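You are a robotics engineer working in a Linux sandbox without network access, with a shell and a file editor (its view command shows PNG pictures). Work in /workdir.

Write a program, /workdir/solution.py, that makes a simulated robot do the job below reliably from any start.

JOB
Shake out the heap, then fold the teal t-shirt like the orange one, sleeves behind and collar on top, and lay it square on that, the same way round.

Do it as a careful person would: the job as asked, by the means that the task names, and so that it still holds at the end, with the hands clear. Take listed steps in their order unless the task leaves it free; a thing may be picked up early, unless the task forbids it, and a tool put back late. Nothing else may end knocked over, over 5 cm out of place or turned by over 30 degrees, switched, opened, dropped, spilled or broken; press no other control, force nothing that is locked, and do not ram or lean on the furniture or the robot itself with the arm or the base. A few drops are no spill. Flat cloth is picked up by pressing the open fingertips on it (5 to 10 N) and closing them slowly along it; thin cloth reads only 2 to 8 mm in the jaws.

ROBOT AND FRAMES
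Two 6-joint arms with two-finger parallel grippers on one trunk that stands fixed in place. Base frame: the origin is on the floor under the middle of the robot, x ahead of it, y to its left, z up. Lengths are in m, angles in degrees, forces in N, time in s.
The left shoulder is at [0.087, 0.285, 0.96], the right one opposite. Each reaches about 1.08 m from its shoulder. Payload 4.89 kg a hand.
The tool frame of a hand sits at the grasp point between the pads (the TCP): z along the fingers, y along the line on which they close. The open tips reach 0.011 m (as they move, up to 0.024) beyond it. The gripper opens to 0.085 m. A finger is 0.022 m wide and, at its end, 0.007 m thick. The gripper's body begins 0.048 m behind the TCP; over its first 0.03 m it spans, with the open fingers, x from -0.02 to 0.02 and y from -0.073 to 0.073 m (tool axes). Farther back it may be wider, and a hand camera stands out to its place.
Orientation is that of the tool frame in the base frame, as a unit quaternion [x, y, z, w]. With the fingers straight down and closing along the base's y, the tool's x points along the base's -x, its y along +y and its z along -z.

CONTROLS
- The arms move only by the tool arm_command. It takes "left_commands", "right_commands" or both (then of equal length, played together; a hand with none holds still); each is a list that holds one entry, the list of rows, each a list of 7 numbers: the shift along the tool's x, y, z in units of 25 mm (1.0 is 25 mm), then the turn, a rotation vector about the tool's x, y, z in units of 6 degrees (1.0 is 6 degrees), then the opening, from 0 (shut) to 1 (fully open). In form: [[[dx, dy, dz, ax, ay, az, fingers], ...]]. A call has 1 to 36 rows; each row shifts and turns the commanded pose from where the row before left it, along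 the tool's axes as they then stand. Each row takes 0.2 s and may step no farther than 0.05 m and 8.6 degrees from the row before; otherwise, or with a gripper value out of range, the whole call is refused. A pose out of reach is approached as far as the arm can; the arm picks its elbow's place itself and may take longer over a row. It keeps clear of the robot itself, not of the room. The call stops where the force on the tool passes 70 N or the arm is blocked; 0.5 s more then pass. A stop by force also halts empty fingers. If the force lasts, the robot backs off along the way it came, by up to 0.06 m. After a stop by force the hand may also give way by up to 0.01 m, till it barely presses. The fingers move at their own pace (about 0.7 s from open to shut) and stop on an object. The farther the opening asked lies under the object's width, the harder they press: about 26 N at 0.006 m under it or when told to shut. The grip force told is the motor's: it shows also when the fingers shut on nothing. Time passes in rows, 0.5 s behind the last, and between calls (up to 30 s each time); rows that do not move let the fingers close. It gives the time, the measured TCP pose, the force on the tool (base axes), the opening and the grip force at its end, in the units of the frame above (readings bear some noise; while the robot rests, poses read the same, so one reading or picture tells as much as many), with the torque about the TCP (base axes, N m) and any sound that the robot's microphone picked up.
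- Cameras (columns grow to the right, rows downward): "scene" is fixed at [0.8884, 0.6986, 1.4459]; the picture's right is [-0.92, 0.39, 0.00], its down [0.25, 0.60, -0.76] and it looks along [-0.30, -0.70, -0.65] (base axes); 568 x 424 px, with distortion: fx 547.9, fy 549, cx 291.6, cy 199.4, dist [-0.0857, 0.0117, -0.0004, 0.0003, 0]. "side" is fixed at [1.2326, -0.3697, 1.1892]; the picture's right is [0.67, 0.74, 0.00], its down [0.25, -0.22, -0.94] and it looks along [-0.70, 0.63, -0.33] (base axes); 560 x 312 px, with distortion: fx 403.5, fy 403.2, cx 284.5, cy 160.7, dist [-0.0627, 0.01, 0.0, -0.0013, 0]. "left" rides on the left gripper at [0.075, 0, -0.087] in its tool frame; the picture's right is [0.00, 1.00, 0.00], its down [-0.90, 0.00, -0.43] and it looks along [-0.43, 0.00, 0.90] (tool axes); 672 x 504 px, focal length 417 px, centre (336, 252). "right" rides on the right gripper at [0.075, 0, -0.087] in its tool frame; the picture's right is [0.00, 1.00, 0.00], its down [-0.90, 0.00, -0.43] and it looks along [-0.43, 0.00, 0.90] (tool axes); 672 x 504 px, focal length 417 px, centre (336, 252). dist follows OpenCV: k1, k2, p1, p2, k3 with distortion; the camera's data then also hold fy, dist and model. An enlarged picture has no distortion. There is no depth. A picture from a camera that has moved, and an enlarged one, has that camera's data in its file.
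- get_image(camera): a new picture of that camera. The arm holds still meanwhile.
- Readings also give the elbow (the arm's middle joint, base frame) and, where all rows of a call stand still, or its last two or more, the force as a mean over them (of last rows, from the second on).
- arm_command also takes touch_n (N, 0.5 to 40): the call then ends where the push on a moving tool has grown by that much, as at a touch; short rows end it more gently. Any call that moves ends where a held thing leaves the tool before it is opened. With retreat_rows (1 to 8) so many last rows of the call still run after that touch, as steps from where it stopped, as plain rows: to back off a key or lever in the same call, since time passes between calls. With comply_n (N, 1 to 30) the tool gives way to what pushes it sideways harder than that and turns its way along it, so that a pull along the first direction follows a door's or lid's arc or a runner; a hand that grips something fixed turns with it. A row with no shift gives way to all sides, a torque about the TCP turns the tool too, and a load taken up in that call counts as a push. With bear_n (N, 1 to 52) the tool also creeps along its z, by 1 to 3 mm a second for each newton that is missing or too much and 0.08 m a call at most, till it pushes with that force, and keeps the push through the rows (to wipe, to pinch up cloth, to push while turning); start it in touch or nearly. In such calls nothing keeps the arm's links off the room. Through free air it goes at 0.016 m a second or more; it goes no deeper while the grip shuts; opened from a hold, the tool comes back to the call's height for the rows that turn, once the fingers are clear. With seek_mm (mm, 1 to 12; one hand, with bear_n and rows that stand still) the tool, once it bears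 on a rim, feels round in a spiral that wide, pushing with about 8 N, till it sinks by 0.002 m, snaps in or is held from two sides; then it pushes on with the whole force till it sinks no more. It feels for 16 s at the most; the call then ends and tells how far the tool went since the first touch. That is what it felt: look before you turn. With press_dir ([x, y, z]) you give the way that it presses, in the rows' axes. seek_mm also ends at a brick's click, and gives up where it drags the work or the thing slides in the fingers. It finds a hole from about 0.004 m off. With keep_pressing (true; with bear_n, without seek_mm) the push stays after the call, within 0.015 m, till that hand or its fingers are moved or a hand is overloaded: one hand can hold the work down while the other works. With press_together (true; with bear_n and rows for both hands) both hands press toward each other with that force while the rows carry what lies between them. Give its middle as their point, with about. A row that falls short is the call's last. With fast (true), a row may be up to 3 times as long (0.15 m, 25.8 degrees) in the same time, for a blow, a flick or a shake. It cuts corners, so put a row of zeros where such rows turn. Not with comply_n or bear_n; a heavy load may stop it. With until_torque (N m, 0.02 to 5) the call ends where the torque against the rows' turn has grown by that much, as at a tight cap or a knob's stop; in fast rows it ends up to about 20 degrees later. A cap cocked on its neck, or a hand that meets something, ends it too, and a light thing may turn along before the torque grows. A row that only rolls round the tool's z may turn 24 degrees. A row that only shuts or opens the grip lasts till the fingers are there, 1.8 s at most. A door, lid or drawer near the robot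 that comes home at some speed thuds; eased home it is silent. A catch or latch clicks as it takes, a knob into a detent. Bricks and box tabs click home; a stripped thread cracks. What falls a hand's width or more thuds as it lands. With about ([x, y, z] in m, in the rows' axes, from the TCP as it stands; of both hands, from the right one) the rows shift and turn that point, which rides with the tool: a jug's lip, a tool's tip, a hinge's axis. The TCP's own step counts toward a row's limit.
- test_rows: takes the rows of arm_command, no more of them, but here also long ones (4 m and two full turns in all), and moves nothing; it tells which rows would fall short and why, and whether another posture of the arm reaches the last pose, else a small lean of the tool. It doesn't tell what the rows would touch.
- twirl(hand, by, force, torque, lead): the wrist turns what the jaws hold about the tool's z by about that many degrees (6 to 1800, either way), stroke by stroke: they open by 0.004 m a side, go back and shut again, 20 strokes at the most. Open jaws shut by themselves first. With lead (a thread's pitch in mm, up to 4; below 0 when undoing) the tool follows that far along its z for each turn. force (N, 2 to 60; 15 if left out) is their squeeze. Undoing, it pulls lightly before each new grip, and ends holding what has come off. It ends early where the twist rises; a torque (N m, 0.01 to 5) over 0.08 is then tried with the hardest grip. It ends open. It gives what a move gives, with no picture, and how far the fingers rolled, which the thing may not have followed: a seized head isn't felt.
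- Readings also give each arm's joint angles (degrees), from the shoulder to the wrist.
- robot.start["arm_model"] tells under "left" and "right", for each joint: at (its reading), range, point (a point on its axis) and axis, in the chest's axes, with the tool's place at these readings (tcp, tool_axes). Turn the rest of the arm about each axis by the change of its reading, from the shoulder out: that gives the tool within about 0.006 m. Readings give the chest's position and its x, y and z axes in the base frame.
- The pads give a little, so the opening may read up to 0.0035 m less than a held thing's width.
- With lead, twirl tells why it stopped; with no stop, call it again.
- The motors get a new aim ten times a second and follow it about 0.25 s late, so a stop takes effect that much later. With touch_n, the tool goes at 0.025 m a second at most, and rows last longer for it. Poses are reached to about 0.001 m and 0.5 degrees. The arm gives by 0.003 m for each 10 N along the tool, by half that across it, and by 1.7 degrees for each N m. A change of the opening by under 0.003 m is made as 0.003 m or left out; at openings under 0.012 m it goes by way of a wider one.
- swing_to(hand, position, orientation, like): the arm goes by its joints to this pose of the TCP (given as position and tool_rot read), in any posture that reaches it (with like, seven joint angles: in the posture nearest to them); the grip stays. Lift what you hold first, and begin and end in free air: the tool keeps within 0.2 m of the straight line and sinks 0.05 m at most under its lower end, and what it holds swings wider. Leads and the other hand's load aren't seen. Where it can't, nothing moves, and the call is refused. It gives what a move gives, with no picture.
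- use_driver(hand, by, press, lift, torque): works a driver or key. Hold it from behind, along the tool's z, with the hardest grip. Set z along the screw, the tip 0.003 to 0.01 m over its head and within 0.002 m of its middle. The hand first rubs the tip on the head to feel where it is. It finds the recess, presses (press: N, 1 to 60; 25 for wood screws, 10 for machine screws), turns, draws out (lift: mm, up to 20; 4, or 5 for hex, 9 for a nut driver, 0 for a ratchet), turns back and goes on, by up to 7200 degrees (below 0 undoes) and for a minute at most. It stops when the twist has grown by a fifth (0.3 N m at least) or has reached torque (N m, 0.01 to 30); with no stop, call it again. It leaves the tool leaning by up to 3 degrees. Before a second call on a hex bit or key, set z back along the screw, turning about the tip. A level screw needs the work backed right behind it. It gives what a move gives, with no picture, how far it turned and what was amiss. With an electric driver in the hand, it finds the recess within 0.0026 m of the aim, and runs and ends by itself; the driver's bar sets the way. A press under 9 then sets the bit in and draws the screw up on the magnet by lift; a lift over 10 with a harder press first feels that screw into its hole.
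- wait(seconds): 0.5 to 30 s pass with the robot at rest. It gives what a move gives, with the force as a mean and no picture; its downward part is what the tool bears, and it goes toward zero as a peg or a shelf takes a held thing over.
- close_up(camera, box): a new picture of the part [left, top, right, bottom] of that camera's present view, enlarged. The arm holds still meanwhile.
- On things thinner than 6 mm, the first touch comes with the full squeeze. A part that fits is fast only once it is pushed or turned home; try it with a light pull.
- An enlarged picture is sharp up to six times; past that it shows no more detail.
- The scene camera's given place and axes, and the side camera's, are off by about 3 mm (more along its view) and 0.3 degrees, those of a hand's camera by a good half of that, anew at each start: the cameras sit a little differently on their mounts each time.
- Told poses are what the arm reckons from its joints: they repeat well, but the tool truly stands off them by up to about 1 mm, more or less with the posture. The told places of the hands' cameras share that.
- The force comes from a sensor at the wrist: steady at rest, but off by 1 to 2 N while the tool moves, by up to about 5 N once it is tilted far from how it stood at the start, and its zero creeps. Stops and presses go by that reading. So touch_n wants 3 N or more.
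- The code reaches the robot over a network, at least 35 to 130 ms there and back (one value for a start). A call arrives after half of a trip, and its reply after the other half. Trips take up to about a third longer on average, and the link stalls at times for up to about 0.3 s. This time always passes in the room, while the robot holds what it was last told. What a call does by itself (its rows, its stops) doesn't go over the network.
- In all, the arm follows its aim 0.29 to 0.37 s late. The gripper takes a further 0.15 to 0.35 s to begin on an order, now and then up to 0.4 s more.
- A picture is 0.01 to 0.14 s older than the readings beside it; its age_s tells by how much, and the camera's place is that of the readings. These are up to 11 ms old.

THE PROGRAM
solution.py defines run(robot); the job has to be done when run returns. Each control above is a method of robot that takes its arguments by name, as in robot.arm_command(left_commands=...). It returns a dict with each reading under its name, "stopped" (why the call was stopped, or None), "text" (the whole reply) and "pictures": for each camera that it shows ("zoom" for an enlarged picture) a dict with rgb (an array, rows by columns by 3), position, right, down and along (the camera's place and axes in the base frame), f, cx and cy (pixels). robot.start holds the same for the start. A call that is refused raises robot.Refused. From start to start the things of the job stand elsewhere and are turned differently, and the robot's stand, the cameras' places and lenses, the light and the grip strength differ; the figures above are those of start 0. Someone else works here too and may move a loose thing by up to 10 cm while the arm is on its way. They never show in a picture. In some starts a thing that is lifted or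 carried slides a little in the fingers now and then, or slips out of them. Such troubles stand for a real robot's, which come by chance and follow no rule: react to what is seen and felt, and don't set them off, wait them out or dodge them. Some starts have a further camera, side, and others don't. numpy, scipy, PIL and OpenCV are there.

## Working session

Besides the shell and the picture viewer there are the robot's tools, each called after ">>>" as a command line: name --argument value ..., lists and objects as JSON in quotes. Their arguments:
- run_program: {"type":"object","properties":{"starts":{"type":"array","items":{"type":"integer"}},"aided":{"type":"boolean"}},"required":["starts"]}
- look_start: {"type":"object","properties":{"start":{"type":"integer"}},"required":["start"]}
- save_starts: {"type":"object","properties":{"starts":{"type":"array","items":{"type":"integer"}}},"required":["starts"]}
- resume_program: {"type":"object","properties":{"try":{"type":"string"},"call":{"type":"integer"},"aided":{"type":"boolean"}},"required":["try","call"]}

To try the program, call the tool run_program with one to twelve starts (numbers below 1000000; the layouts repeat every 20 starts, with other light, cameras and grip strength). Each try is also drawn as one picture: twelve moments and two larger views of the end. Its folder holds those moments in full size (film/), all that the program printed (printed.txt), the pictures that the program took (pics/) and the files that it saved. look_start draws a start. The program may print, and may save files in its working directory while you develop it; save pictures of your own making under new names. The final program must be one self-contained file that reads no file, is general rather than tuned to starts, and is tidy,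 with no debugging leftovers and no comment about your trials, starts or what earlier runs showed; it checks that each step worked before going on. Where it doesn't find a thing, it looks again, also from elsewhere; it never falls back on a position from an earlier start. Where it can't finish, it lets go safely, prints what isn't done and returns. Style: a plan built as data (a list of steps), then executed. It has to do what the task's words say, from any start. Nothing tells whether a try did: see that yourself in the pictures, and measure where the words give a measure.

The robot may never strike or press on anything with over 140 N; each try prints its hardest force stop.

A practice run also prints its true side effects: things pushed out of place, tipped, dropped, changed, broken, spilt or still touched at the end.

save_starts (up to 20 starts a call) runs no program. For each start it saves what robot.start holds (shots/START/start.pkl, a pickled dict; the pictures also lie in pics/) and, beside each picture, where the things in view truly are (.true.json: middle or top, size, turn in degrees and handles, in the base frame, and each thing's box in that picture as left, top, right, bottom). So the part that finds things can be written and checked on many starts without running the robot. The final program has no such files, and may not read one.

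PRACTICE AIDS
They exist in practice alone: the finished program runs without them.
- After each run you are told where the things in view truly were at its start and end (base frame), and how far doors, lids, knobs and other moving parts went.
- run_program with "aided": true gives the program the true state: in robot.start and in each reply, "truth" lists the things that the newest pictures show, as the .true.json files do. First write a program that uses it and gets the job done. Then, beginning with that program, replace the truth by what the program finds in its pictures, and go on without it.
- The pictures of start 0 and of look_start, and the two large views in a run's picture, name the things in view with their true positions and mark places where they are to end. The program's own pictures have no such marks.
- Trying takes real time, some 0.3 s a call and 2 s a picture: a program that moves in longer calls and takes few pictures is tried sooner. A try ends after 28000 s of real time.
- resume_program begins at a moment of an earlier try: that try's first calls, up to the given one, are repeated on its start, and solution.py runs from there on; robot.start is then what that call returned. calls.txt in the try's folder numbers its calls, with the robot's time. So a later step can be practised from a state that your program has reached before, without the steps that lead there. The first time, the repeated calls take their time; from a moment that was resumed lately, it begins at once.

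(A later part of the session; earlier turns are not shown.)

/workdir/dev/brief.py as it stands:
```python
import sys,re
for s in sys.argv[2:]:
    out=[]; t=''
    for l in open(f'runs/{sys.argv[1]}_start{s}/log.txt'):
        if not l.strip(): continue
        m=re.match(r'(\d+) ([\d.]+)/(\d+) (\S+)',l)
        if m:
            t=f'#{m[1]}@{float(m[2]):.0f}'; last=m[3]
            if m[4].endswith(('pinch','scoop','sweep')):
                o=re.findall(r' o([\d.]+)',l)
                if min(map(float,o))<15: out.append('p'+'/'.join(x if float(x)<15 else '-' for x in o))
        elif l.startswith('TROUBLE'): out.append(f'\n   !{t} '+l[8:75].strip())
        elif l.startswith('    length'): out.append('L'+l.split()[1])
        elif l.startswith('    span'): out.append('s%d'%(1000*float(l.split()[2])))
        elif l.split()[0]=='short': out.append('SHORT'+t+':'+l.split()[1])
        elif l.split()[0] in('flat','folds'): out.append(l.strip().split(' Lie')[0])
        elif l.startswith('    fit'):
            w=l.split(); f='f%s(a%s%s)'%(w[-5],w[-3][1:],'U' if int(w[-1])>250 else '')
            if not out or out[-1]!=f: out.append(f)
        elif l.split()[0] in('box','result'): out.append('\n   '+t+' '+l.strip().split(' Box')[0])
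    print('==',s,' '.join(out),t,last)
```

>>> run_program --starts '[0,1,3,4,6,8,10,12,16,7,19,11]' --aided true

```text
start 0: the program ran to its end; ended at 113 s after 65 calls; force stops 0; side effects: te tee is still touched; picture: runs/013_start0/film.png
truly, at the start (base frame, m): teal t-shirt middle [0.781, 0.22, 0.775], its own corners (two of the hem, then the upper outer ends) [[0.862, 0.215, 0.742], [0.786, 0.197, 0.741], [0.764, 0.318, 0.741], [0.842, 0.147, 0.744]], the middle of its top edge [0.69, 0.273, 0.741], 17% lying open; green lead plug middle [0.633, -0.169, 0.746], turned -1.0 degrees; white lead plug middle [0.669, -0.219, 0.746], turned -1.0 degrees; red lead plug middle [0.705, -0.239, 0.746], turned -1.0 degrees; folded orange t-shirt middle [0.784, 0.542, 0.775], turned -102.0 degrees; blue lead plug middle [0.777, -0.269, 0.746], turned -1.0 degrees; black lead plug middle [0.741, -0.329, 0.746], turned -1.0 degrees; folded grey t-shirt middle [0.788, 0.545, 0.754], turned -103.0 degrees; laundry tray middle [0.788, 0.542, 0.746], turned -102.0 degrees
truly, at the end (base frame, m): teal t-shirt middle [0.835, 0.165, 0.756], its own corners (two of the hem, then the upper outer ends) [[0.853, -0.068, 0.752], [0.718, 0.085, 0.746], [0.865, 0.364, 0.743], [0.638, 0.107, 0.748]], the middle of its top edge [0.813, 0.328, 0.742], 43% lying open; red lead plug middle [0.705, -0.239, 0.746], turned -1.0 degrees; white lead plug middle [0.669, -0.219, 0.746], turned -1.0 degrees; green lead plug middle [0.633, -0.169, 0.746], turned -1.0 degrees; black lead plug middle [0.741, -0.329, 0.746], turned -1.0 degrees

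start 1: the program ran to its end; ended at 82 s after 44 calls; force stops 0; side effects: te tee is still touched; picture: runs/013_start1/film.png
truly, at the start (base frame, m): teal t-shirt middle [0.781, 0.22, 0.775], its own corners (two of the hem, then the upper outer ends) [[0.862, 0.215, 0.742], [0.786, 0.197, 0.741], [0.764, 0.318, 0.741], [0.842, 0.147, 0.744]], the middle of its top edge [0.69, 0.273, 0.741], 17% lying open; green lead plug middle [0.633, -0.169, 0.746], turned -1.0 degrees; white lead plug middle [0.669, -0.219, 0.746], turned -1.0 degrees; red lead plug middle [0.705, -0.239, 0.746], turned -1.0 degrees; folded orange t-shirt middle [0.777, 0.54, 0.775], turned -96.0 degrees; folded grey t-shirt middle [0.781, 0.544, 0.754], turned -97.0 degrees; laundry tray middle [0.781, 0.541, 0.746], turned -96.0 degrees; blue lead plug middle [0.777, -0.269, 0.746], turned -1.0 degrees
truly, at the end (base frame, m): teal t-shirt middle [0.746, -0.179, 1.137], its own corners (two of the hem, then the upper outer ends) [[0.8, -0.195, 1.177], [0.75, -0.21, 1.359], [0.793, -0.129, 1.047], [0.667, -0.165, 0.916]], the middle of its top edge [0.725, -0.199, 0.954], 11% lying open

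start 3: the program ran to its end; ended at 80 s after 44 calls; force stops 0; side effects: te tee is still touched; picture: runs/013_start3/film.png
truly, at the start (base frame, m): teal t-shirt middle [0.781, 0.22, 0.775], its own corners (two of the hem, then the upper outer ends) [[0.862, 0.215, 0.742], [0.786, 0.197, 0.741], [0.764, 0.318, 0.741], [0.842, 0.147, 0.744]], the middle of its top edge [0.69, 0.273, 0.741], 17% lying open; folded orange t-shirt middle [0.781, 0.591, 0.775], turned -85.0 degrees; folded grey t-shirt middle [0.784, 0.595, 0.754], turned -86.0 degrees; laundry tray middle [0.785, 0.592, 0.746], turned -85.0 degrees; green lead plug middle [0.633, -0.169, 0.746], turned -1.0 degrees; white lead plug middle [0.669, -0.219, 0.746], turned -1.0 degrees; red lead plug middle [0.705, -0.239, 0.746], turned -1.0 degrees; blue lead plug middle [0.777, -0.269, 0.746], turned -1.0 degrees; black lead plug middle [0.741, -0.329, 0.746], turned -1.0 degrees
truly, at the end (base frame, m): teal t-shirt middle [0.731, -0.177, 1.135], its own corners (two of the hem, then the upper outer ends) [[0.725, -0.239, 1.175], [0.749, -0.206, 1.373], [0.774, -0.13, 1.045], [0.738, -0.114, 0.909]], the middle of its top edge [0.663, -0.169, 0.951], 9% lying open

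start 4: the program ran to its end; ended at 113 s after 64 calls; force stops 0; side effects: te tee is still touched; picture: runs/013_start4/film.png
truly, at the start (base frame, m): teal t-shirt middle [0.781, 0.22, 0.775], its own corners (two of the hem, then the upper outer ends) [[0.862, 0.215, 0.742], [0.786, 0.197, 0.741], [0.764, 0.318, 0.741], [0.842, 0.147, 0.744]], the middle of its top edge [0.69, 0.273, 0.741], 17% lying open; green lead plug middle [0.633, -0.169, 0.746], turned -1.0 degrees; white lead plug middle [0.669, -0.219, 0.746], turned -1.0 degrees; red lead plug middle [0.705, -0.239, 0.746], turned -1.0 degrees; folded orange t-shirt middle [0.794, 0.573, 0.775], turned -110.0 degrees; folded grey t-shirt middle [0.798, 0.576, 0.754], turned -111.0 degrees; laundry tray middle [0.798, 0.573, 0.746], turned -110.0 degrees; blue lead plug middle [0.777, -0.269, 0.746], turned -1.0 degrees
truly, at the end (base frame, m): teal t-shirt middle [0.82, 0.154, 0.753], its own corners (two of the hem, then the upper outer ends) [[0.693, 0.083, 0.748], [0.856, -0.067, 0.771], [0.607, 0.051, 0.742], [0.854, 0.335, 0.759]], the middle of its top edge [0.73, 0.302, 0.757], 52% lying open; red lead plug middle [0.705, -0.239, 0.746], turned -1.0 degrees; folded orange t-shirt middle [0.794, 0.573, 0.775], turned -110.0 degrees; white lead plug middle [0.669, -0.219, 0.746], turned -1.0 degrees; laundry tray middle [0.798, 0.573, 0.746], turned -110.0 degrees; green lead plug middle [0.633, -0.169, 0.746], turned -1.0 degrees

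start 6: the program ran to its end; ended at 81 s after 44 calls; force stops 0; side effects: te tee is still touched; picture: runs/013_start6/film.png
truly, at the start (base frame, m): teal t-shirt middle [0.781, 0.22, 0.775], its own corners (two of the hem, then the upper outer ends) [[0.862, 0.215, 0.742], [0.786, 0.197, 0.741], [0.764, 0.318, 0.741], [0.842, 0.147, 0.744]], the middle of its top edge [0.69, 0.273, 0.741], 17% lying open; green lead plug middle [0.633, -0.169, 0.746], turned -1.0 degrees; white lead plug middle [0.669, -0.219, 0.746], turned -1.0 degrees; red lead plug middle [0.705, -0.239, 0.746], turned -1.0 degrees; blue lead plug middle [0.777, -0.269, 0.746], turned -1.0 degrees; black lead plug middle [0.741, -0.329, 0.746], turned -1.0 degrees; folded orange t-shirt middle [0.79, 0.581, 0.775], turned -73.0 degrees; folded grey t-shirt middle [0.792, 0.586, 0.754], turned -75.0 degrees
truly, at the end (base frame, m): teal t-shirt middle [0.731, -0.172, 1.155], its own corners (two of the hem, then the upper outer ends) [[0.739, -0.197, 1.383], [0.801, -0.167, 1.216], [0.672, -0.135, 0.92], [0.763, -0.134, 1.086]], the middle of its top edge [0.693, -0.213, 0.969], 8% lying open

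start 8: the program ran to its end; ended at 71 s after 36 calls; force stops 0; side effects: te tee is still touched; picture: runs/013_start8/film.png
truly, at the start (base frame, m): teal t-shirt middle [0.781, 0.22, 0.775], its own corners (two of the hem, then the upper outer ends) [[0.862, 0.215, 0.742], [0.786, 0.197, 0.741], [0.764, 0.318, 0.741], [0.842, 0.147, 0.744]], the middle of its top edge [0.69, 0.273, 0.741], 17% lying open; green lead plug middle [0.633, -0.169, 0.746], turned -1.0 degrees; white lead plug middle [0.669, -0.219, 0.746], turned -1.0 degrees; red lead plug middle [0.705, -0.239, 0.746], turned -1.0 degrees; blue lead plug middle [0.777, -0.269, 0.746], turned -1.0 degrees; folded orange t-shirt middle [0.805, 0.593, 0.775], turned -82.0 degrees; black lead plug middle [0.741, -0.329, 0.746], turned -1.0 degrees; folded grey t-shirt middle [0.808, 0.597, 0.754], turned -83.0 degrees; laundry tray middle [0.809, 0.594, 0.746], turned -83.0 degrees
truly, at the end (base frame, m): teal t-shirt middle [0.755, -0.186, 1.154], its own corners (two of the hem, then the upper outer ends) [[0.714, -0.204, 1.368], [0.748, -0.242, 1.191], [0.828, -0.184, 0.921], [0.811, -0.235, 1.091]], the middle of its top edge [0.735, -0.182, 0.971], 8% lying open

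start 10: the program ran to its end; ended at 80 s after 44 calls; force stops 0; side effects: te tee is still touched; picture: runs/013_start10/film.png
truly, at the start (base frame, m): teal t-shirt middle [0.781, 0.22, 0.775], its own corners (two of the hem, then the upper outer ends) [[0.862, 0.215, 0.742], [0.786, 0.197, 0.741], [0.764, 0.318, 0.741], [0.842, 0.147, 0.744]], the middle of its top edge [0.69, 0.273, 0.741], 17% lying open; green lead plug middle [0.633, -0.169, 0.746], turned -1.0 degrees; white lead plug middle [0.669, -0.219, 0.746], turned -1.0 degrees; red lead plug middle [0.705, -0.239, 0.746], turned -1.0 degrees; blue lead plug middle [0.777, -0.269, 0.746], turned -1.0 degrees; black lead plug middle [0.741, -0.329, 0.746], turned -1.0 degrees
truly, at the end (base frame, m): teal t-shirt middle [0.743, -0.173, 1.154], its own corners (two of the hem, then the upper outer ends) [[0.749, -0.195, 1.378], [0.693, -0.194, 1.189], [0.721, -0.168, 0.915], [0.789, -0.185, 1.084]], the middle of its top edge [0.725, -0.186, 0.971], 9% lying open

start 12: the program ran to its end; ended at 112 s after 66 calls; force stops 0; side effects: te tee is still touched; picture: runs/013_start12/film.png
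truly, at the start (base frame, m): teal t-shirt middle [0.781, 0.22, 0.775], its own corners (two of the hem, then the upper outer ends) [[0.862, 0.215, 0.742], [0.786, 0.197, 0.741], [0.764, 0.318, 0.741], [0.842, 0.147, 0.744]], the middle of its top edge [0.69, 0.273, 0.741], 17% lying open; green lead plug middle [0.633, -0.169, 0.746], turned -1.0 degrees; white lead plug middle [0.669, -0.219, 0.746], turned -1.0 degrees; red lead plug middle [0.705, -0.239, 0.746], turned -1.0 degrees; folded orange t-shirt middle [0.78, 0.591, 0.775], turned -110.0 degrees; blue lead plug middle [0.777, -0.269, 0.746], turned -1.0 degrees; folded grey t-shirt middle [0.784, 0.593, 0.754], turned -111.0 degrees; laundry tray middle [0.784, 0.59, 0.746], turned -110.0 degrees; black lead plug middle [0.741, -0.329, 0.746], turned -1.0 degrees
truly, at the end (base frame, m): teal t-shirt middle [0.831, 0.149, 0.753], its own corners (two of the hem, then the upper outer ends) [[0.716, 0.078, 0.754], [0.841, -0.077, 0.776], [0.611, 0.057, 0.741], [0.889, 0.39, 0.744]], the middle of its top edge [0.745, 0.309, 0.742], 56% lying open; red lead plug middle [0.705, -0.239, 0.746], turned -1.0 degrees; white lead plug middle [0.669, -0.219, 0.746], turned -1.0 degrees; green lead plug middle [0.633, -0.169, 0.746], turned -1.0 degrees; wiring chart middle [1.016, -0.5, 0.873], turned -90.0 degrees

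start 16: the program ran to its end; ended at 115 s after 63 calls; force stops 0; side effects: te tee is still touched; picture: runs/013_start16/film.png
truly, at the start (base frame, m): teal t-shirt middle [0.781, 0.22, 0.775], its own corners (two of the hem, then the upper outer ends) [[0.862, 0.215, 0.742], [0.786, 0.197, 0.741], [0.764, 0.318, 0.741], [0.842, 0.147, 0.744]], the middle of its top edge [0.69, 0.273, 0.741], 17% lying open; green lead plug middle [0.633, -0.169, 0.746], turned -1.0 degrees; white lead plug middle [0.669, -0.219, 0.746], turned -1.0 degrees; red lead plug middle [0.705, -0.239, 0.746], turned -1.0 degrees; folded orange t-shirt middle [0.791, 0.628, 0.775], turned -69.0 degrees; blue lead plug middle [0.777, -0.269, 0.746], turned -1.0 degrees; folded grey t-shirt middle [0.792, 0.633, 0.754], turned -71.0 degrees; laundry tray middle [0.794, 0.631, 0.746], turned -70.0 degrees; black lead plug middle [0.741, -0.329, 0.746], turned -1.0 degrees
truly, at the end (base frame, m): teal t-shirt middle [0.829, 0.149, 0.76], its own corners (two of the hem, then the upper outer ends) [[0.792, 0.035, 0.746], [0.864, -0.097, 0.782], [0.596, 0.064, 0.741], [0.888, 0.392, 0.792]], the middle of its top edge [0.742, 0.315, 0.744], 56% lying open; blue lead plug middle [0.777, -0.269, 0.746], turned -1.0 degrees; red lead plug middle [0.705, -0.239, 0.746], turned -1.0 degrees; green lead plug middle [0.633, -0.169, 0.746], turned -1.0 degrees; folded orange t-shirt middle [0.791, 0.628, 0.775], turned -69.0 degrees; laundry tray middle [0.794, 0.631, 0.746], turned -70.0 degrees; folded grey t-shirt middle [0.792, 0.633, 0.754], turned -71.0 degrees; black lead plug middle [0.741, -0.329, 0.746], turned -1.0 degrees; wiring chart middle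 [1.016, -0.5, 0.873], turned -90.0 degrees

start 7: the program ran to its end; ended at 81 s after 44 calls; force stops 0; side effects: te tee is still touched; picture: runs/013_start7/film.png
truly, at the start (base frame, m): teal t-shirt middle [0.799, 0.24, 0.775], its own corners (two of the hem, then the upper outer ends) [[0.718, 0.245, 0.742], [0.794, 0.263, 0.741], [0.816, 0.142, 0.741], [0.738, 0.313, 0.744]], the middle of its top edge [0.89, 0.188, 0.741], 17% lying open; green lead plug middle [0.633, -0.169, 0.746], turned -1.0 degrees; white lead plug middle [0.669, -0.219, 0.746], turned -1.0 degrees; red lead plug middle [0.705, -0.239, 0.746], turned -1.0 degrees; blue lead plug middle [0.777, -0.269, 0.746], turned -1.0 degrees; black lead plug middle [0.741, -0.329, 0.746], turned -1.0 degrees; folded orange t-shirt middle [0.788, 0.628, 0.775], turned -116.0 degrees; folded grey t-shirt middle [0.792, 0.63, 0.754], turned -118.0 degrees; laundry tray middle [0.792, 0.627, 0.746], turned -117.0 degrees
truly, at the end (base frame, m): teal t-shirt middle [0.754, -0.185, 1.157], its own corners (two of the hem, then the upper outer ends) [[0.739, -0.209, 1.11], [0.723, -0.196, 1.365], [0.816, -0.239, 1.107], [0.76, -0.118, 0.906]], the middle of its top edge [0.751, -0.197, 1.0], 11% lying open

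start 19: the program ran to its end; ended at 85 s after 69 calls; force stops 0; side effects: te tee is still touched; picture: runs/013_start19/film.png
truly, at the start (base frame, m): teal t-shirt middle [0.799, 0.24, 0.775], its own corners (two of the hem, then the upper outer ends) [[0.718, 0.245, 0.742], [0.794, 0.263, 0.741], [0.816, 0.142, 0.741], [0.738, 0.313, 0.744]], the middle of its top edge [0.89, 0.187, 0.741], 17% lying open; green lead plug middle [0.633, -0.169, 0.746], turned -1.0 degrees; folded orange t-shirt middle [0.803, 0.536, 0.775], turned -62.0 degrees; white lead plug middle [0.669, -0.219, 0.746], turned -1.0 degrees; folded grey t-shirt middle [0.804, 0.541, 0.754], turned -63.0 degrees; laundry tray middle [0.806, 0.538, 0.746], turned -63.0 degrees; red lead plug middle [0.705, -0.239, 0.746], turned -1.0 degrees; blue lead plug middle [0.777, -0.269, 0.746], turned -1.0 degrees; black lead plug middle [0.741, -0.329, 0.746], turned -1.0 degrees
truly, at the end (base frame, m): teal t-shirt middle [0.751, -0.189, 1.153], its own corners (two of the hem, then the upper outer ends) [[0.729, -0.22, 1.135], [0.7, -0.193, 1.387], [0.815, -0.247, 1.09], [0.78, -0.115, 0.909]], the middle of its top edge [0.74, -0.183, 0.986], 12% lying open

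start 11: the program ran to its end; ended at 81 s after 44 calls; force stops 0; side effects: te tee is still touched; picture: runs/013_start11/film.png
truly, at the start (base frame, m): teal t-shirt middle [0.799, 0.24, 0.775], its own corners (two of the hem, then the upper outer ends) [[0.718, 0.245, 0.742], [0.794, 0.263, 0.741], [0.816, 0.142, 0.741], [0.738, 0.313, 0.744]], the middle of its top edge [0.89, 0.187, 0.741], 17% lying open; green lead plug middle [0.633, -0.169, 0.746], turned -1.0 degrees; white lead plug middle [0.669, -0.219, 0.746], turned -1.0 degrees; red lead plug middle [0.705, -0.239, 0.746], turned -1.0 degrees; folded orange t-shirt middle [0.786, 0.628, 0.775], turned -103.0 degrees; folded grey t-shirt middle [0.79, 0.631, 0.754], turned -105.0 degrees; laundry tray middle [0.79, 0.628, 0.746], turned -104.0 degrees; blue lead plug middle [0.777, -0.269, 0.746], turned -1.0 degrees; black lead plug middle [0.741, -0.329, 0.746], turned -1.0 degrees
truly, at the end (base frame, m): teal t-shirt middle [0.746, -0.18, 1.161], its own corners (two of the hem, then the upper outer ends) [[0.714, -0.231, 1.165], [0.701, -0.19, 1.371], [0.766, -0.267, 1.085], [0.777, -0.117, 0.926]], the middle of its top edge [0.745, -0.176, 0.987], 11% lying open
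```

```bash
cd /workdir; python dev/brief.py 013 0 1 3 4 6 8 10 12 16 7 19 11 | cut -c1-300; for s in 1 3 6 8 10 7 19 11; do echo $s $(grep '    pile' runs/013_start$s/log.txt | python -c "
import sys,re
for l in sys.stdin:
    print(' '.join('(%.3f,%.3f,%.1f)'%tuple(map(float,m)) for m in re.findall(r'\[ *([\d.]+) *, *([\d.]+) *\]\), ahead=np.float64\(([-\d.]+)',l)),'|')"); done; grep probe runs/013_start19/log.txt | cut -c1-230; grep -h push_tray runs/013_start7/log.txt | cut -c1-100; python mine/o2.py 013 'see_sleeve' 0.62 0.0025 0 1 3 4 6 8 10 12 16 7 19 11
```

```text
== 0 L0.199 L0.443 L0.399 f4.9(a.057) p4.1/- L0.462 L0.461 L0.412 
   !#65@113 TimeUp() #65@113 1508
== 1 L0.201 L0.438 L0.459 f0.8(a.109) #43@82 1201
== 3 L0.195 L0.453 L0.465 f0.8(a.115) #43@80 1239
== 4 L0.224 L0.391 L0.399 f9.8(a.055) p3.7/- L0.478 L0.473 L0.412 
   !#64@113 TimeUp() #64@113 1537
== 6 L0.224 L0.383 L0.42 f0.1(a.086U) #43@81 1337
== 8 L0.262 L0.481 f1.8(a.111U) #35@71 1002
== 10 L0.273 L0.429 L0.452 f-0.6(a.097U) #43@80 1141
== 12 L0.268 L0.475 L0.438 fnone(a.072) 
   !#32@54 Trouble('no sleeve lies free') p3.6/- L0.47 L0.47 L0.435 f3.4(a.104) #65@112 1426
== 16 L0.273 L0.442 L0.42 f11.0(a.069U) p6.1/- L0.468 L0.465 L0.459 
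   !#63@115 TimeUp() #63@115 1559
== 7 L0.229 L0.465 L0.455 f0.9(a.101) #43@81 1204
== 19 L0.249 L0.472 L0.443 f1.1(a.101) #44@85 1148
== 11 L0.268 L0.466 L0.439 f0.6(a.107) #43@81 1205
1 (0.770,0.541,-5.7) | (0.766,0.242,-3.9) (0.765,0.240,-3.0) | (0.770,0.534,-4.1) |
3 (0.774,0.588,5.1) | (0.766,0.241,4.6) (0.765,0.240,5.1) | (0.772,0.583,5.9) |
6 (0.785,0.576,16.3) | (0.770,0.240,16.5) (0.765,0.240,16.3) | (0.781,0.569,17.3) |
8 (0.804,0.593,8.2) | (0.770,0.243,8.9) (0.765,0.240,8.2) | (0.802,0.589,9.3) |
10 (0.806,0.567,-8.7) | (0.765,0.241,-2.2) (0.765,0.240,-3.0) | (0.802,0.563,-7.8) |
7 (0.781,0.629,-27.1) | (0.763,0.241,-2.1) (0.765,0.240,-3.0) | (0.781,0.622,-26.3) |
19 (0.800,0.532,28.1) | (0.779,0.244,20.0) (0.765,0.240,20.0) | (0.794,0.521,28.3) |
11 (0.785,0.628,-13.4) | (0.767,0.241,-2.0) (0.765,0.240,-3.0) | (0.785,0.623,-13.4) |
3 3.6/6 run.probe | L 848,260,919 o85.3 F0,0,0 | R 600,260,918 o85.3 F-1,0,0 
probe 0 1.15 35 0 every row is in reach
probe 0 1.15 35 0.02 every row is in reach
probe 0 1.15 35 0.04 every row is in reach
probe 0 1.15 35 0.06 every row is in reach
probe 15 1.15 35 0 every row is in reach
probe 15 1.15 35 0.02 every row is in reach
probe 15 1.15 35 0.04 every row is in reach
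probe 15 1.15 35 0.06 every row is in reach
probe -15 1.15 35 0 left hand would fall short: row 13 (row 13: the arm would meet the other arm; short by 0.021 m and 2.0 degrees; another posture of the arm reaches the last pose) right hand would fall short: row 8, 9, 10, 11, 1
probe -15 1.15 35 0.02 left hand would fall short: row 12, 13 (row 12: the arm would meet the other arm; short by 0.019 m and 2.0 degrees; another posture of the arm reaches the last pose) right hand would fall short: row 11, 12 (
probe -15 1.15 35 0.04 every row is in reach
probe -15 1.15 35 0.06 every row is in reach
probe 0 0.8 35 0 every row is in reach
probe 0 0.8 35 0.02 every row is in reach
probe 0 0.8 35 0.04 every row is in reach
probe 0 0.8 35 0.06 right hand would fall short: row 14 (row 14: the arm would meet the other arm; short by 0.022 m and 1.0 degrees; another posture of the arm reaches the last pose)
probe 0 1.15 28 0 left hand would fall short: row 13, 14 (row 13: the arm would meet the other arm; short by 0.019 m and 1.0 degrees; another posture of the arm reaches the last pose) right hand would fall short: row 7, 8, 9, 10, 
probe 0 1.15 28 0.02 every row is in reach
probe 0 1.15 28 0.04 every row is in reach
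probe 0 1.15 28 0.06 every row is in reach
probe 15 1.4 28 0 every row is in reach
probe 15 1.4 28 0.02 every row is in reach
probe 15 1.4 28 0.04 every row is in reach
probe 15 1.4 28 0.06 every row is in reach
35 59.3/933 run.push_tray | L 811,800,916 o85.2 F1,-1,1 | R 720,-200,1399 o3.6 F-1,-2,0 
36 61.2/953 push_tray.come_down | L 811,802,753 o85.2 F0,-1,1 | R 720,-200,1398 o3.6 F-1,-2,0 
37 67.2/1041 run.push_tray | L 721,408,892 o85.2 F1,0,-1 | R 720,-200,1398 o3.6 F-1,-2,-1 
40 71.1/1091 run.push_tray | L 757,75,913 o85.2 F1,0,-1 | R 721,-200,1398 o3.6 F-1,-1,-1 
41 72.9/1112 push_tray.come_down | L 758,74,754 o85.2 F0,0,0 | R 720,-199,1399 o3.6 F-1,-2,0 
42 79.2/1185 run.push_tray | L 705,480,895 o85.2 F1,0,-1 | R 721,-199,1398 o3.6 F-2,-2,0 
```

View /workdir/mine/m.png

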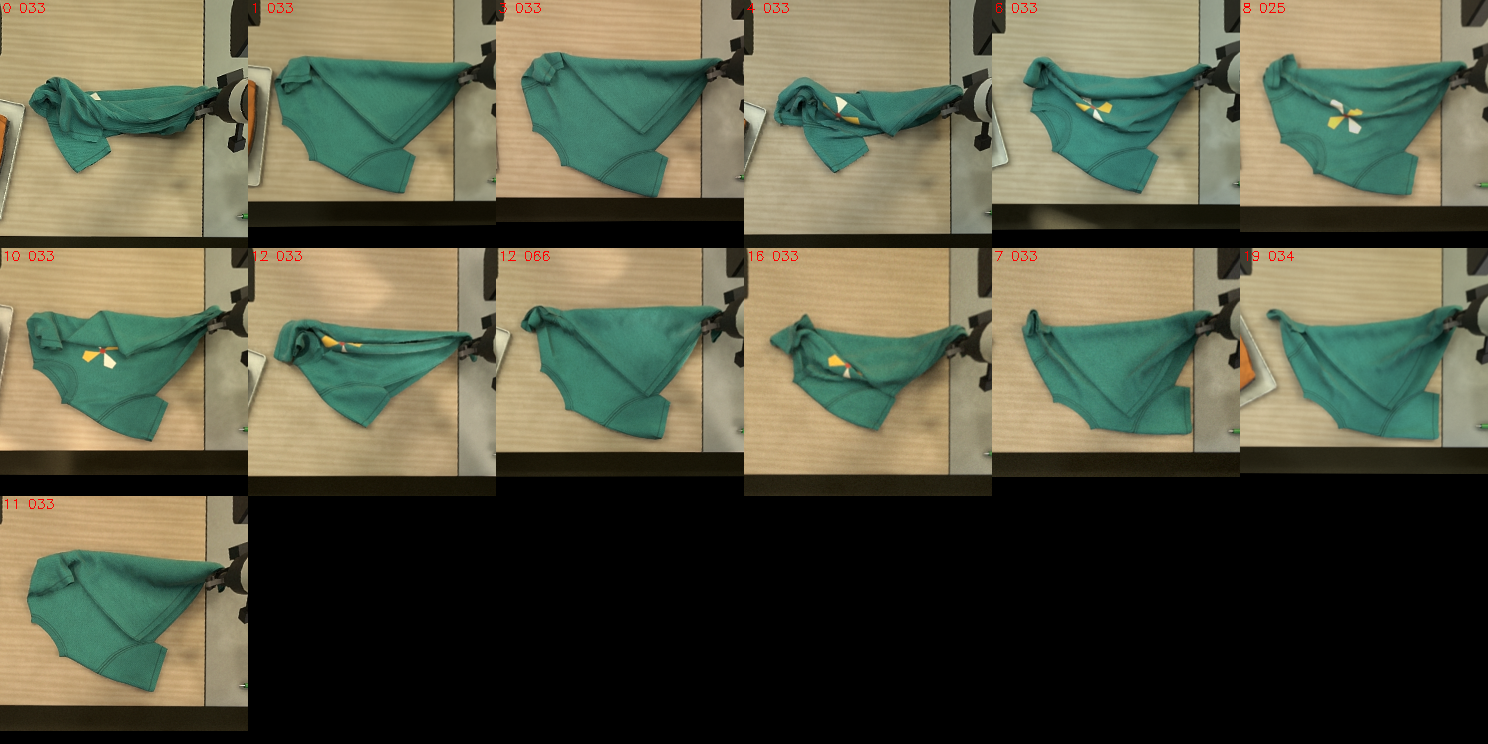

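```bash
cd /workdir; wc -l dev/*.py; cat dev/core.py
```

```text
    21 dev/brief.py
   427 dev/core.py
   356 dev/core_v1.py
   345 dev/core_v2.py
   362 dev/core_v3.py
   407 dev/core_v4.py
   433 dev/core_v5.py
    16 dev/e1.py
    38 dev/e2.py
    15 dev/e3.py
    20 dev/e4.py
    38 dev/e5.py
    36 dev/e6.py
    24 dev/e7.py
    24 dev/e8.py
    39 dev/e9.py
    22 dev/geo.py
    38 dev/hooks.py
   546 dev/job.py
   192 dev/job_v1.py
   343 dev/job_v2.py
   465 dev/job_v3.py
   487 dev/job_v4.py
   533 dev/job_v5.py
    19 dev/kin.py
    91 dev/lib.py
    21 dev/looks.py
    10 dev/mont.py
   764 dev/solution_batch2.py
    33 dev/stub.py
  6165 total
"""Shake out the heaped teal t-shirt, fold it like the orange one and lay it square on that."""
from contextlib import suppress
from dataclasses import dataclass
from typing import Callable

import cv2
import numpy as np
from scipy import ndimage
from scipy.spatial.transform import Rotation

# ------------------------------------------------------------------ the robot

HANDS = ('left', 'right')
OTHER = {'left': 'right', 'right': 'left'}
ARM_BASE = {'left': np.array([0.06, 0.42]), 'right': np.array([0.06, -0.42])}
SHOULDER_Z, ARM_OFFSET, ARM_SPAN, WRIST_LINK, TOOL_LENGTH = 0.96, 0.134, 0.808, 0.10, 0.242
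CAMERA_IN_TOOL = np.array([0.075, 0.0, -0.087])
FINGERS_DOWN = np.diag([-1.0, 1.0, -1.0])
OPEN, THINNEST_HOLD = 0.085, 0.0007
KEEP = np.nan


class Trouble(Exception):
    """A step did not work; the text says what was seen or felt."""


class Missed(Trouble):
    """The fingers took no hold, so the cloth lies as it lay."""


def unit(angle):
    return np.array([np.cos(np.radians(angle)), np.sin(np.radians(angle))])


def angle_of(vector):
    return np.degrees(np.arctan2(vector[1], vector[0]))


def wrap(angle, period=360.0):
    return (angle + period / 2) % period - period / 2


def heading(hand, xy):
    return angle_of(np.asarray(xy[:2]) - ARM_BASE[hand])


def pose(xy=(KEEP, KEEP), z=KEEP, yaw=KEEP, lean=(KEEP, KEEP), gap=KEEP):
    """A hand's pose as one vector; what is left out stays as it is.

    yaw: turn about the vertical (at 0 the fingers close along y); lean: a level vector, in
    degrees, toward which the fingers are then tipped; gap: the opening in m.
    """
    return np.array([xy[0], xy[1], z, yaw, lean[0], lean[1], gap], float)


def axes_of(p):
    tip = Rotation.from_rotvec([p[5], -p[4], 0], degrees=True)
    return (tip * Rotation.from_euler('z', p[3], degrees=True)).as_matrix() @ FINGERS_DOWN


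def in_reach(hand, p):
    along = axes_of(p)[:, 2]
    wrist = p[:3] - TOOL_LENGTH * along
    level = wrist[:2] - ARM_BASE[hand]
    distance = max(np.linalg.norm(level), ARM_OFFSET)
    aside = np.degrees(np.arcsin(ARM_OFFSET / distance)) * (1 if hand == 'left' else -1)
    link = np.array([-along[2], along[:2] @ unit(angle_of(level) + aside)])
    joint = np.array([np.sqrt(distance ** 2 - ARM_OFFSET ** 2), wrist[2] - SHOULDER_Z])
    return np.linalg.norm(joint - WRIST_LINK * link / np.linalg.norm(link)) <= ARM_SPAN


def leaned_to_reach(hand, p):
    """The pose, tipped away from the arm's base as little as is needed to get there; failing that, nearer."""
    q, away = p.copy(), unit(heading(hand, p))
    while not in_reach(hand, q) and np.linalg.norm(q[4:6]) < (88 if p[2] > SHOULDER_Z else 50):
        q[4:6] += 2 * away
    while not in_reach(hand, q) and (q[:2] - ARM_BASE[hand]) @ away > 0.3:
        q[:2] -= 0.005 * away
    return q


def tip_depth(p):
    """How far the lowest fingertip corner lies under the TCP."""
    up = np.abs(axes_of(p)[2])
    return up @ [0.011, p[6] / 2 + 0.007, 0.024 - 0.013 * (p[6] / OPEN) ** 2]


class Arms:
    """Moves the hands along waypoints given in the base frame."""

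    def __init__(self, robot):
        self.robot = robot
        self.readings = robot.start
        self.gap = self.gaps_as_read()
        self.yaw = {h: 0.0 for h in HANDS}      # within half a turn of how far each wrist is wound

    def opening(self, hand):
        return self.readings[hand + '_opening']

    def gaps_as_read(self):
        return {h: min(self.opening(h), OPEN) if self.opening(h) > 0.015 else 0.0 for h in HANDS}

    def holds(self, hand):
        return self.gap[hand] == 0 and self.opening(hand) >= THINNEST_HOLD

    def now(self, hand):
        at = np.array(self.readings[hand + '_position'])
        axes = Rotation.from_quat(self.readings[hand + '_tool_rot']).as_matrix()
        lean = np.degrees(np.arccos(np.clip(-axes[2, 2], -1, 1))) * unit(angle_of(axes[:, 2]))
        upright = (axes_of(pose(yaw=0, lean=lean)) @ FINGERS_DOWN).T @ axes
        yaw = self.yaw[hand] + wrap(angle_of(-upright[:, 0]) - self.yaw[hand])
        return pose(at, at[2], yaw, lean, self.gap[hand])

    def move(self, paths, step=0.048, **options):
        """Runs each hand's waypoints, leg by leg together.

        step: the length of a row, for all legs or for each; one over 5 cm makes it a fast move.
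        """
        legs = max(len(path) for path in paths.values())
        steps = np.broadcast_to(step, legs)
        fast = steps.max() > 0.05
        tracks = {h: [self.now(h)] for h in paths}
        for leg, step in enumerate(steps):
            goals, rows = {}, 1
            for hand, path in paths.items():
                here, goal = tracks[hand][-1], path[min(leg, len(path) - 1)]
                goal = np.where(np.isnan(goal), here, goal)
                goals[hand] = goal = goal if 'bear_n' in options else leaned_to_reach(hand, goal)
                change = goal - here
                turn = abs(change[3]) + np.linalg.norm(change[4:6])
                rows = max(rows, np.linalg.norm(change[:3]) / step, turn / (22 if step > 0.05 else 8.3))
            for hand, track in tracks.items():
                track += list(np.linspace(track[-1], goals[hand], int(np.ceil(rows - 1e-6)) + 1)[1:])
        commands = {h + '_commands': self.rows(track) for h, track in tracks.items()}
        if fast:
            options['fast'] = True
        for first in range(0, len(tracks[hand]) - 1, 36):
            part = {name: [rows[first:first + 36]] for name, rows in commands.items()}
            self.readings = self.robot.arm_command(**part, **options)
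            short = 0.0
            for hand, track in tracks.items():
                goal = track[first:first + 37][-1]
                self.yaw[hand] = (track[first][3] + goal[3]) / 2
                short = max(short, np.linalg.norm(self.now(hand)[:3] - goal[:3]))
            if short > 0.008 and 'touch_n' not in options: note('    short', round(short, 3), self.readings['text'][-300:].replace('\n', ' / '))
            if 'touch_n' not in options and (self.readings['stopped'] or short > 0.04):
                self.gap = self.gaps_as_read()
                raise Trouble(self.readings['stopped'] or 'a hand did not get where it was sent')
        for hand, track in tracks.items():
            self.gap[hand] = track[-1][6]

    @staticmethod
    def rows(track):
        rows = []
        for a, b in zip(track, track[1:]):
            back = axes_of(a).T
            turn = Rotation.from_matrix(back @ axes_of(b)).as_rotvec(degrees=True)
            row = [*back @ (b[:3] - a[:3]) / 0.025, *turn / 6, np.clip(b[6] / OPEN, 0, 1)]
            rows.append([round(float(x), 5) for x in row])
        return rows

    def picture(self, camera):
        return self.robot.get_image(camera=camera)['pictures'][camera]


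# ------------------------------------------------------------------ pictures

CELL = 0.002
MAP_X, MAP_Y = np.arange(0.44, 1.30, CELL), np.arange(-0.34, 0.96, CELL)


def channels(picture):
    return np.moveaxis(cv2.GaussianBlur(picture['rgb'], (3, 3), 0).astype(np.float32) + 2, -1, 0)


def teal_pixels(picture):
    r, g, b = channels(picture)
    return (g > 1.27 * r) & (b > 0.97 * r) & (b > 0.58 * g) & (b < 1.06 * g)


def orange_pixels(picture):
    r, g, b = channels(picture)
    return (r > 1.3 * g) & (g > 1.4 * b) & (r > 50)


def largest_patch(mask):
    """The largest connected patch, its holes filled."""
    clean = cv2.morphologyEx(mask.astype(np.uint8), cv2.MORPH_OPEN, np.ones((3, 3), np.uint8))
    clean = cv2.morphologyEx(clean, cv2.MORPH_CLOSE, np.ones((3, 3), np.uint8))
    outlines = cv2.findContours(clean, cv2.RETR_EXTERNAL, cv2.CHAIN_APPROX_NONE)[0]
    patch = np.zeros(mask.shape, np.uint8)
    if outlines:
        cv2.drawContours(patch, [max(outlines, key=cv2.contourArea)], 0, 1, cv2.FILLED)
    return patch > 0


def print_pixels(picture, cloth):
    """The chest print: light spots that the cloth surrounds."""
    patch = largest_patch(cloth)
    if not patch.any():
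        return patch
    green = channels(picture)[1]
    return patch & ~cloth & (green > 1.2 * np.median(green[patch]))


def sample(picture, mask, points):
    """The mask's value where the picture shows each of the points."""
    ray = points - picture['position']
    depth = np.maximum(ray @ picture['along'], 1e-6)
    x, y = ray @ picture['right'] / depth, ray @ picture['down'] / depth
    k1, k2 = picture['dist'][:2] if 'dist' in picture else (0, 0)
    r2 = np.minimum(x * x + y * y, 2)
    bend = 1 + k1 * r2 + k2 * r2 * r2
    col = np.floor(picture['cx'] + picture['f'] * x * bend).astype(int)
    row = np.floor(picture['cy'] + picture.get('fy', picture['f']) * y * bend).astype(int)
    inside = (col >= 0) & (col < mask.shape[1]) & (row >= 0) & (row < mask.shape[0])
    return inside & mask[np.where(inside, row, 0), np.where(inside, col, 0)]


def map_of(picture, mask, z):
    """A picture's mask as seen from straight above, for things at the height z."""
    return sample(picture, mask, np.stack(np.broadcast_arrays(MAP_X[:, None], MAP_Y[None], z), -1))


def points_of(top_view):
    rows, cols = np.nonzero(top_view)
    return np.stack([MAP_X[rows], MAP_Y[cols]], 1)


def lowest_tip(pictures, holder):
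    """Where hanging cloth can be taken just above its lowest point, from its silhouettes.

    One picture gives no depth, so the cloth is then taken to hang straight under its holder.
    """
    span = np.arange(-0.18, 0.18, 0.006)
    heights = np.arange(holder[2] - 0.66, holder[2] - 0.12, 0.006)
    points = np.stack(np.meshgrid(holder[0] + span, holder[1] + span, heights), -1).reshape(-1, 3)
    if len(pictures) == 1:
        points = points[np.abs((points - holder)[:, :2] @ unit(angle_of(pictures[0]['along']))) < 0.01]
    for picture in pictures:
        points = points[sample(picture, largest_patch(teal_pixels(picture)), points)]
    if len(points) < 30:
        raise Trouble('no cloth hangs from the hand')
    low = points[:, 2] + VAR['tilt'] * (points[:, 2].min() > holder[2] - 0.28) * ((points - holder) @ pictures[-1]['right'])
    end = points[low <= np.sort(low)[2] + 0.007]
    bottom = np.sort(end[:, 2])[2]
    end = end[np.argmin(np.linalg.norm(end - np.median(end, 0), axis=1))]
    near = (np.linalg.norm(points[:, :2] - end[:2], axis=1) < 0.03) & (points[:, 2] < bottom + 0.025)
    return np.append(points[near, :2].mean(0), bottom + 0.022)


# ------------------------------------------------------------------ shapes on the table

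# The shirt's pattern: u runs across from its middle, v down from the tips of its collar.
COLLAR, CUFF, HEM = np.array([0.059, 0.0]), np.array([0.270, 0.118]), np.array([0.167, 0.475])
# Its edge from corner to corner: how far along (and how much that may vary), how sharp a bend (and ditto).
CUFF_TO_ARMPIT = [(0.10, 0.013, 72, 15), (0.042, 0.016, -65, 20)]
CUFF_TO_COLLAR = [(-0.238, 0.018, 40, 14), (-0.06, 0.02, -10, 6), (-0.06, 0.02, 38, 16)]
ARMPIT_TO_HEM = [(0.27, 0.02, 80, 15)]
NEAR, FAR = -1, 1


@dataclass
class Lie:
    """Where the pattern lies: the top of its collar, the direction of its hem, and which side counts as u > 0."""
    origin: np.ndarray
    turn: float
    side: int = FAR

    @classmethod
    def through(cls, origin, uv, xy, side):
        """The lie with this origin in which the pattern's point uv lies toward xy."""
        return cls(origin, angle_of(xy - origin) - side * angle_of(uv[::-1]), side)

    def direction(self, uv):
        return np.asarray(uv) @ np.array([self.side * unit(self.turn + 90), unit(self.turn)])

    def place(self, uv):
        return self.origin + self.direction(uv)

    def in_pattern(self, xy):
        return (np.asarray(xy) - self.origin) @ self.direction(np.eye(2)).T


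@dataclass
class Box:
    """The rectangle round a folded shirt; ahead is the direction of its collar end."""
    middle: np.ndarray
    ahead: float
    length: float
    width: float

    @classmethod
    def around(cls, points, roughly_ahead):
        def at(ahead):
            axes = np.array([unit(ahead), unit(ahead + 90)])
            low, high = np.percentile(points @ axes.T, [0.2, 99.8], axis=0)
            return cls((low + high) / 2 @ axes, ahead, *(high - low + CELL))
        return min((at(roughly_ahead + turn) for turn in np.arange(-40, 40.1, 0.5)), key=lambda b: b.length * b.width)

    def place(self, along, across=0.0):
        return self.middle + along * unit(self.ahead) + across * unit(self.ahead + 90)

    def lie(self):
        return Lie(self.place(self.length / 2), self.ahead + 180)


class Outline:
    """A cloth's edge as a ring of evenly spaced points; on the given side it runs from the collar to the hem."""

    def __init__(self, cloth, side):
        cells = max(cv2.findContours(cloth.astype(np.uint8), cv2.RETR_EXTERNAL, cv2.CHAIN_APPROX_NONE)[0], key=len)[:, 0]
        ring = np.stack([MAP_X[cells[:, 1]], MAP_Y[cells[:, 0]]], 1)[::-side]
        ring = ndimage.gaussian_filter1d(ring, 1.0, 0, mode='wrap')
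        run = np.append(0, np.cumsum(np.linalg.norm(np.diff(ring, axis=0), axis=1)))
        self.points = np.stack([np.interp(np.arange(0, run[-1], CELL), run, c) for c in ring.T], 1)
        ahead = angle_of((np.roll(self.points, -9, 0) - self.points).T)
        self.bend = side * wrap(np.roll(ahead, 9) - ahead)
        self.side = side

    def at(self, index, further=0.0):
        return self.points[np.round(np.asarray(index) + further / CELL).astype(int) % len(self.points)]

    def corners(self):
        return np.nonzero((self.bend == ndimage.maximum_filter1d(self.bend, 15, mode='wrap')) & (self.bend > 40))[0]

    def follow(self, start, legs):
        """Finds corner after corner of the pattern's edge; returns their indices and how badly they fit."""
        found, misfit = [], 0.0
        for length, give, bend, sway in legs:
            run = np.arange(max(abs(length) - 2.5 * give, 0.014), abs(length) + 2.5 * give, CELL)
            index = start + np.round(np.sign(length) * run / CELL).astype(int)
            sharpness = self.bend[index % len(self.bend)] / bend
            detour = run - np.linalg.norm(self.at(index) - self.at(start), axis=1)
            cost = (((run - abs(length)) / give) ** 2 + (np.maximum(1 - sharpness, 0) * bend / sway) ** 2
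                    + (detour / (0.002 + 0.03 * abs(length))) ** 2 + 1 - sharpness)
            start = index[cost.argmin()]
            found.append(start)
            misfit += min(cost.min(), 9)
        return found, misfit


class Sleeve:
    """One side of the shirt, traced along the outline from a corner that is taken for the top of its cuff."""

    def __init__(self, outline, cuff):
        self.outline, self.cuff = outline, cuff
        (_, armpit), under = outline.follow(cuff, CUFF_TO_ARMPIT)
        (self.neck, _, across), over = outline.follow(cuff, CUFF_TO_COLLAR)
        (self.hem,), self.hem_misfit = outline.follow(armpit, ARMPIT_TO_HEM)
        corner = min(((outline.bend[cuff] - 80) / 15) ** 2, 9)
        self.misfit = corner + under + over
        self.lie = Lie.through(outline.at([self.neck, across]).mean(0), CUFF, outline.at(cuff), outline.side)

    def shoulder_spot(self, u):
        """Where to pinch the shoulder, that far from the shirt's middle."""
        edge = self.outline.at(np.interp(u, (COLLAR[0], CUFF[0]), (self.neck, self.cuff)))
        return edge + self.lie.direction((0, 0.022))

    def lies_flat(self):
        """Whether the side runs straight down to a square hem; the lie is then set by that corner."""
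        lie = Lie.through(self.lie.origin, HEM, self.outline.at(self.hem), self.lie.side)
        hem = lie.in_pattern(self.outline.at(self.hem, np.arange(0.008, 0.22, CELL)))[:, 1]
        note('    flat', round(self.hem_misfit, 1), np.round([hem[0], np.ptp(hem[:50]), np.ptp(hem)], 3))
        flat = self.hem_misfit < 3 and hem[0] > HEM[1] - 0.025 and np.ptp(hem[:50]) < 0.015 and np.ptp(hem) < 0.028
        if flat:
            self.lie = lie
        return flat


class View:
    """A cloth as seen from straight above."""

    def __init__(self, picture, colour, z):
        pixels = colour(picture)
        self.cloth = largest_patch(map_of(picture, pixels, z))
        self.area = self.cloth.sum() * CELL ** 2
        self.points = points_of(self.cloth)
        self.chest_print = points_of(map_of(picture, print_pixels(picture, pixels), z) & self.cloth)

    @property
    def face_up(self):
        return len(self.chest_print) * CELL ** 2 > 0.001

    def sleeves(self, side):
        outline = Outline(self.cloth, side)
        return [Sleeve(outline, corner) for corner in outline.corners()]

    def free_sleeve(self, side, hem_toward):
        """The sleeve that shows best in the outline, of a shirt whose hem lies roughly that way; or None."""
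        sleeves = [s for s in self.sleeves(side) if s.misfit < 12 and abs(wrap(s.lie.turn - hem_toward)) <= 45]
        return min(sleeves, key=lambda s: s.misfit, default=None)

    def nearest_tip(self, least_x):
        """A spot just inside the tip that lies nearest to the robot beyond that x, and the way into the cloth there."""
        points = self.points[self.points[:, 0] > min(least_x, np.median(self.points[:, 0]))]
        front = points[points[:, 0] < points[:, 0].min() + 0.003]
        tip = front[np.argsort(front[:, 1])[len(front) // 2]]
        inward = angle_of(points[np.linalg.norm(points - tip, axis=1) < 0.07].mean(0) - tip)
        return tip + 0.033 * unit(inward), inward

    def outermost(self, near, outward, within):
        """The cloth's outermost point in a direction, close to where a corner is expected."""
        points = self.points[np.linalg.norm(self.points - near, axis=1) < within]
        if len(points) < 20:
            raise Trouble('a corner of the shirt is not where its outline puts it')
        out = points @ outward
        return points[out > out.max() - 0.003].mean(0)

    def innermost(self, least_x):
        """The point that lies deepest inside the part of the cloth beyond that x."""
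        depth = ndimage.distance_transform_edt(self.cloth & (MAP_X[:, None] > least_x))
        return points_of(depth == depth.max())[0]

    def extent(self, lie, axis, at):
        """The cloth's least and greatest u (axis 0) or v (axis 1) where the other one is near at."""
        uv = lie.in_pattern(self.points)
        band = uv[np.abs(uv[:, 1 - axis] - at) < 0.008, axis]
        if len(band) < 20:
            raise Trouble('a part of the shirt is not where it was laid')
        return np.array([band.min(), band.max()])

    def folded_box(self):
        """The box of a folded shirt that lies face up: its print sits away from the collar."""
        if not self.face_up:
            raise Trouble('the folded shirt shows no print')
        return Box.around(self.points, angle_of(self.points.mean(0) - self.chest_print.mean(0)))
```

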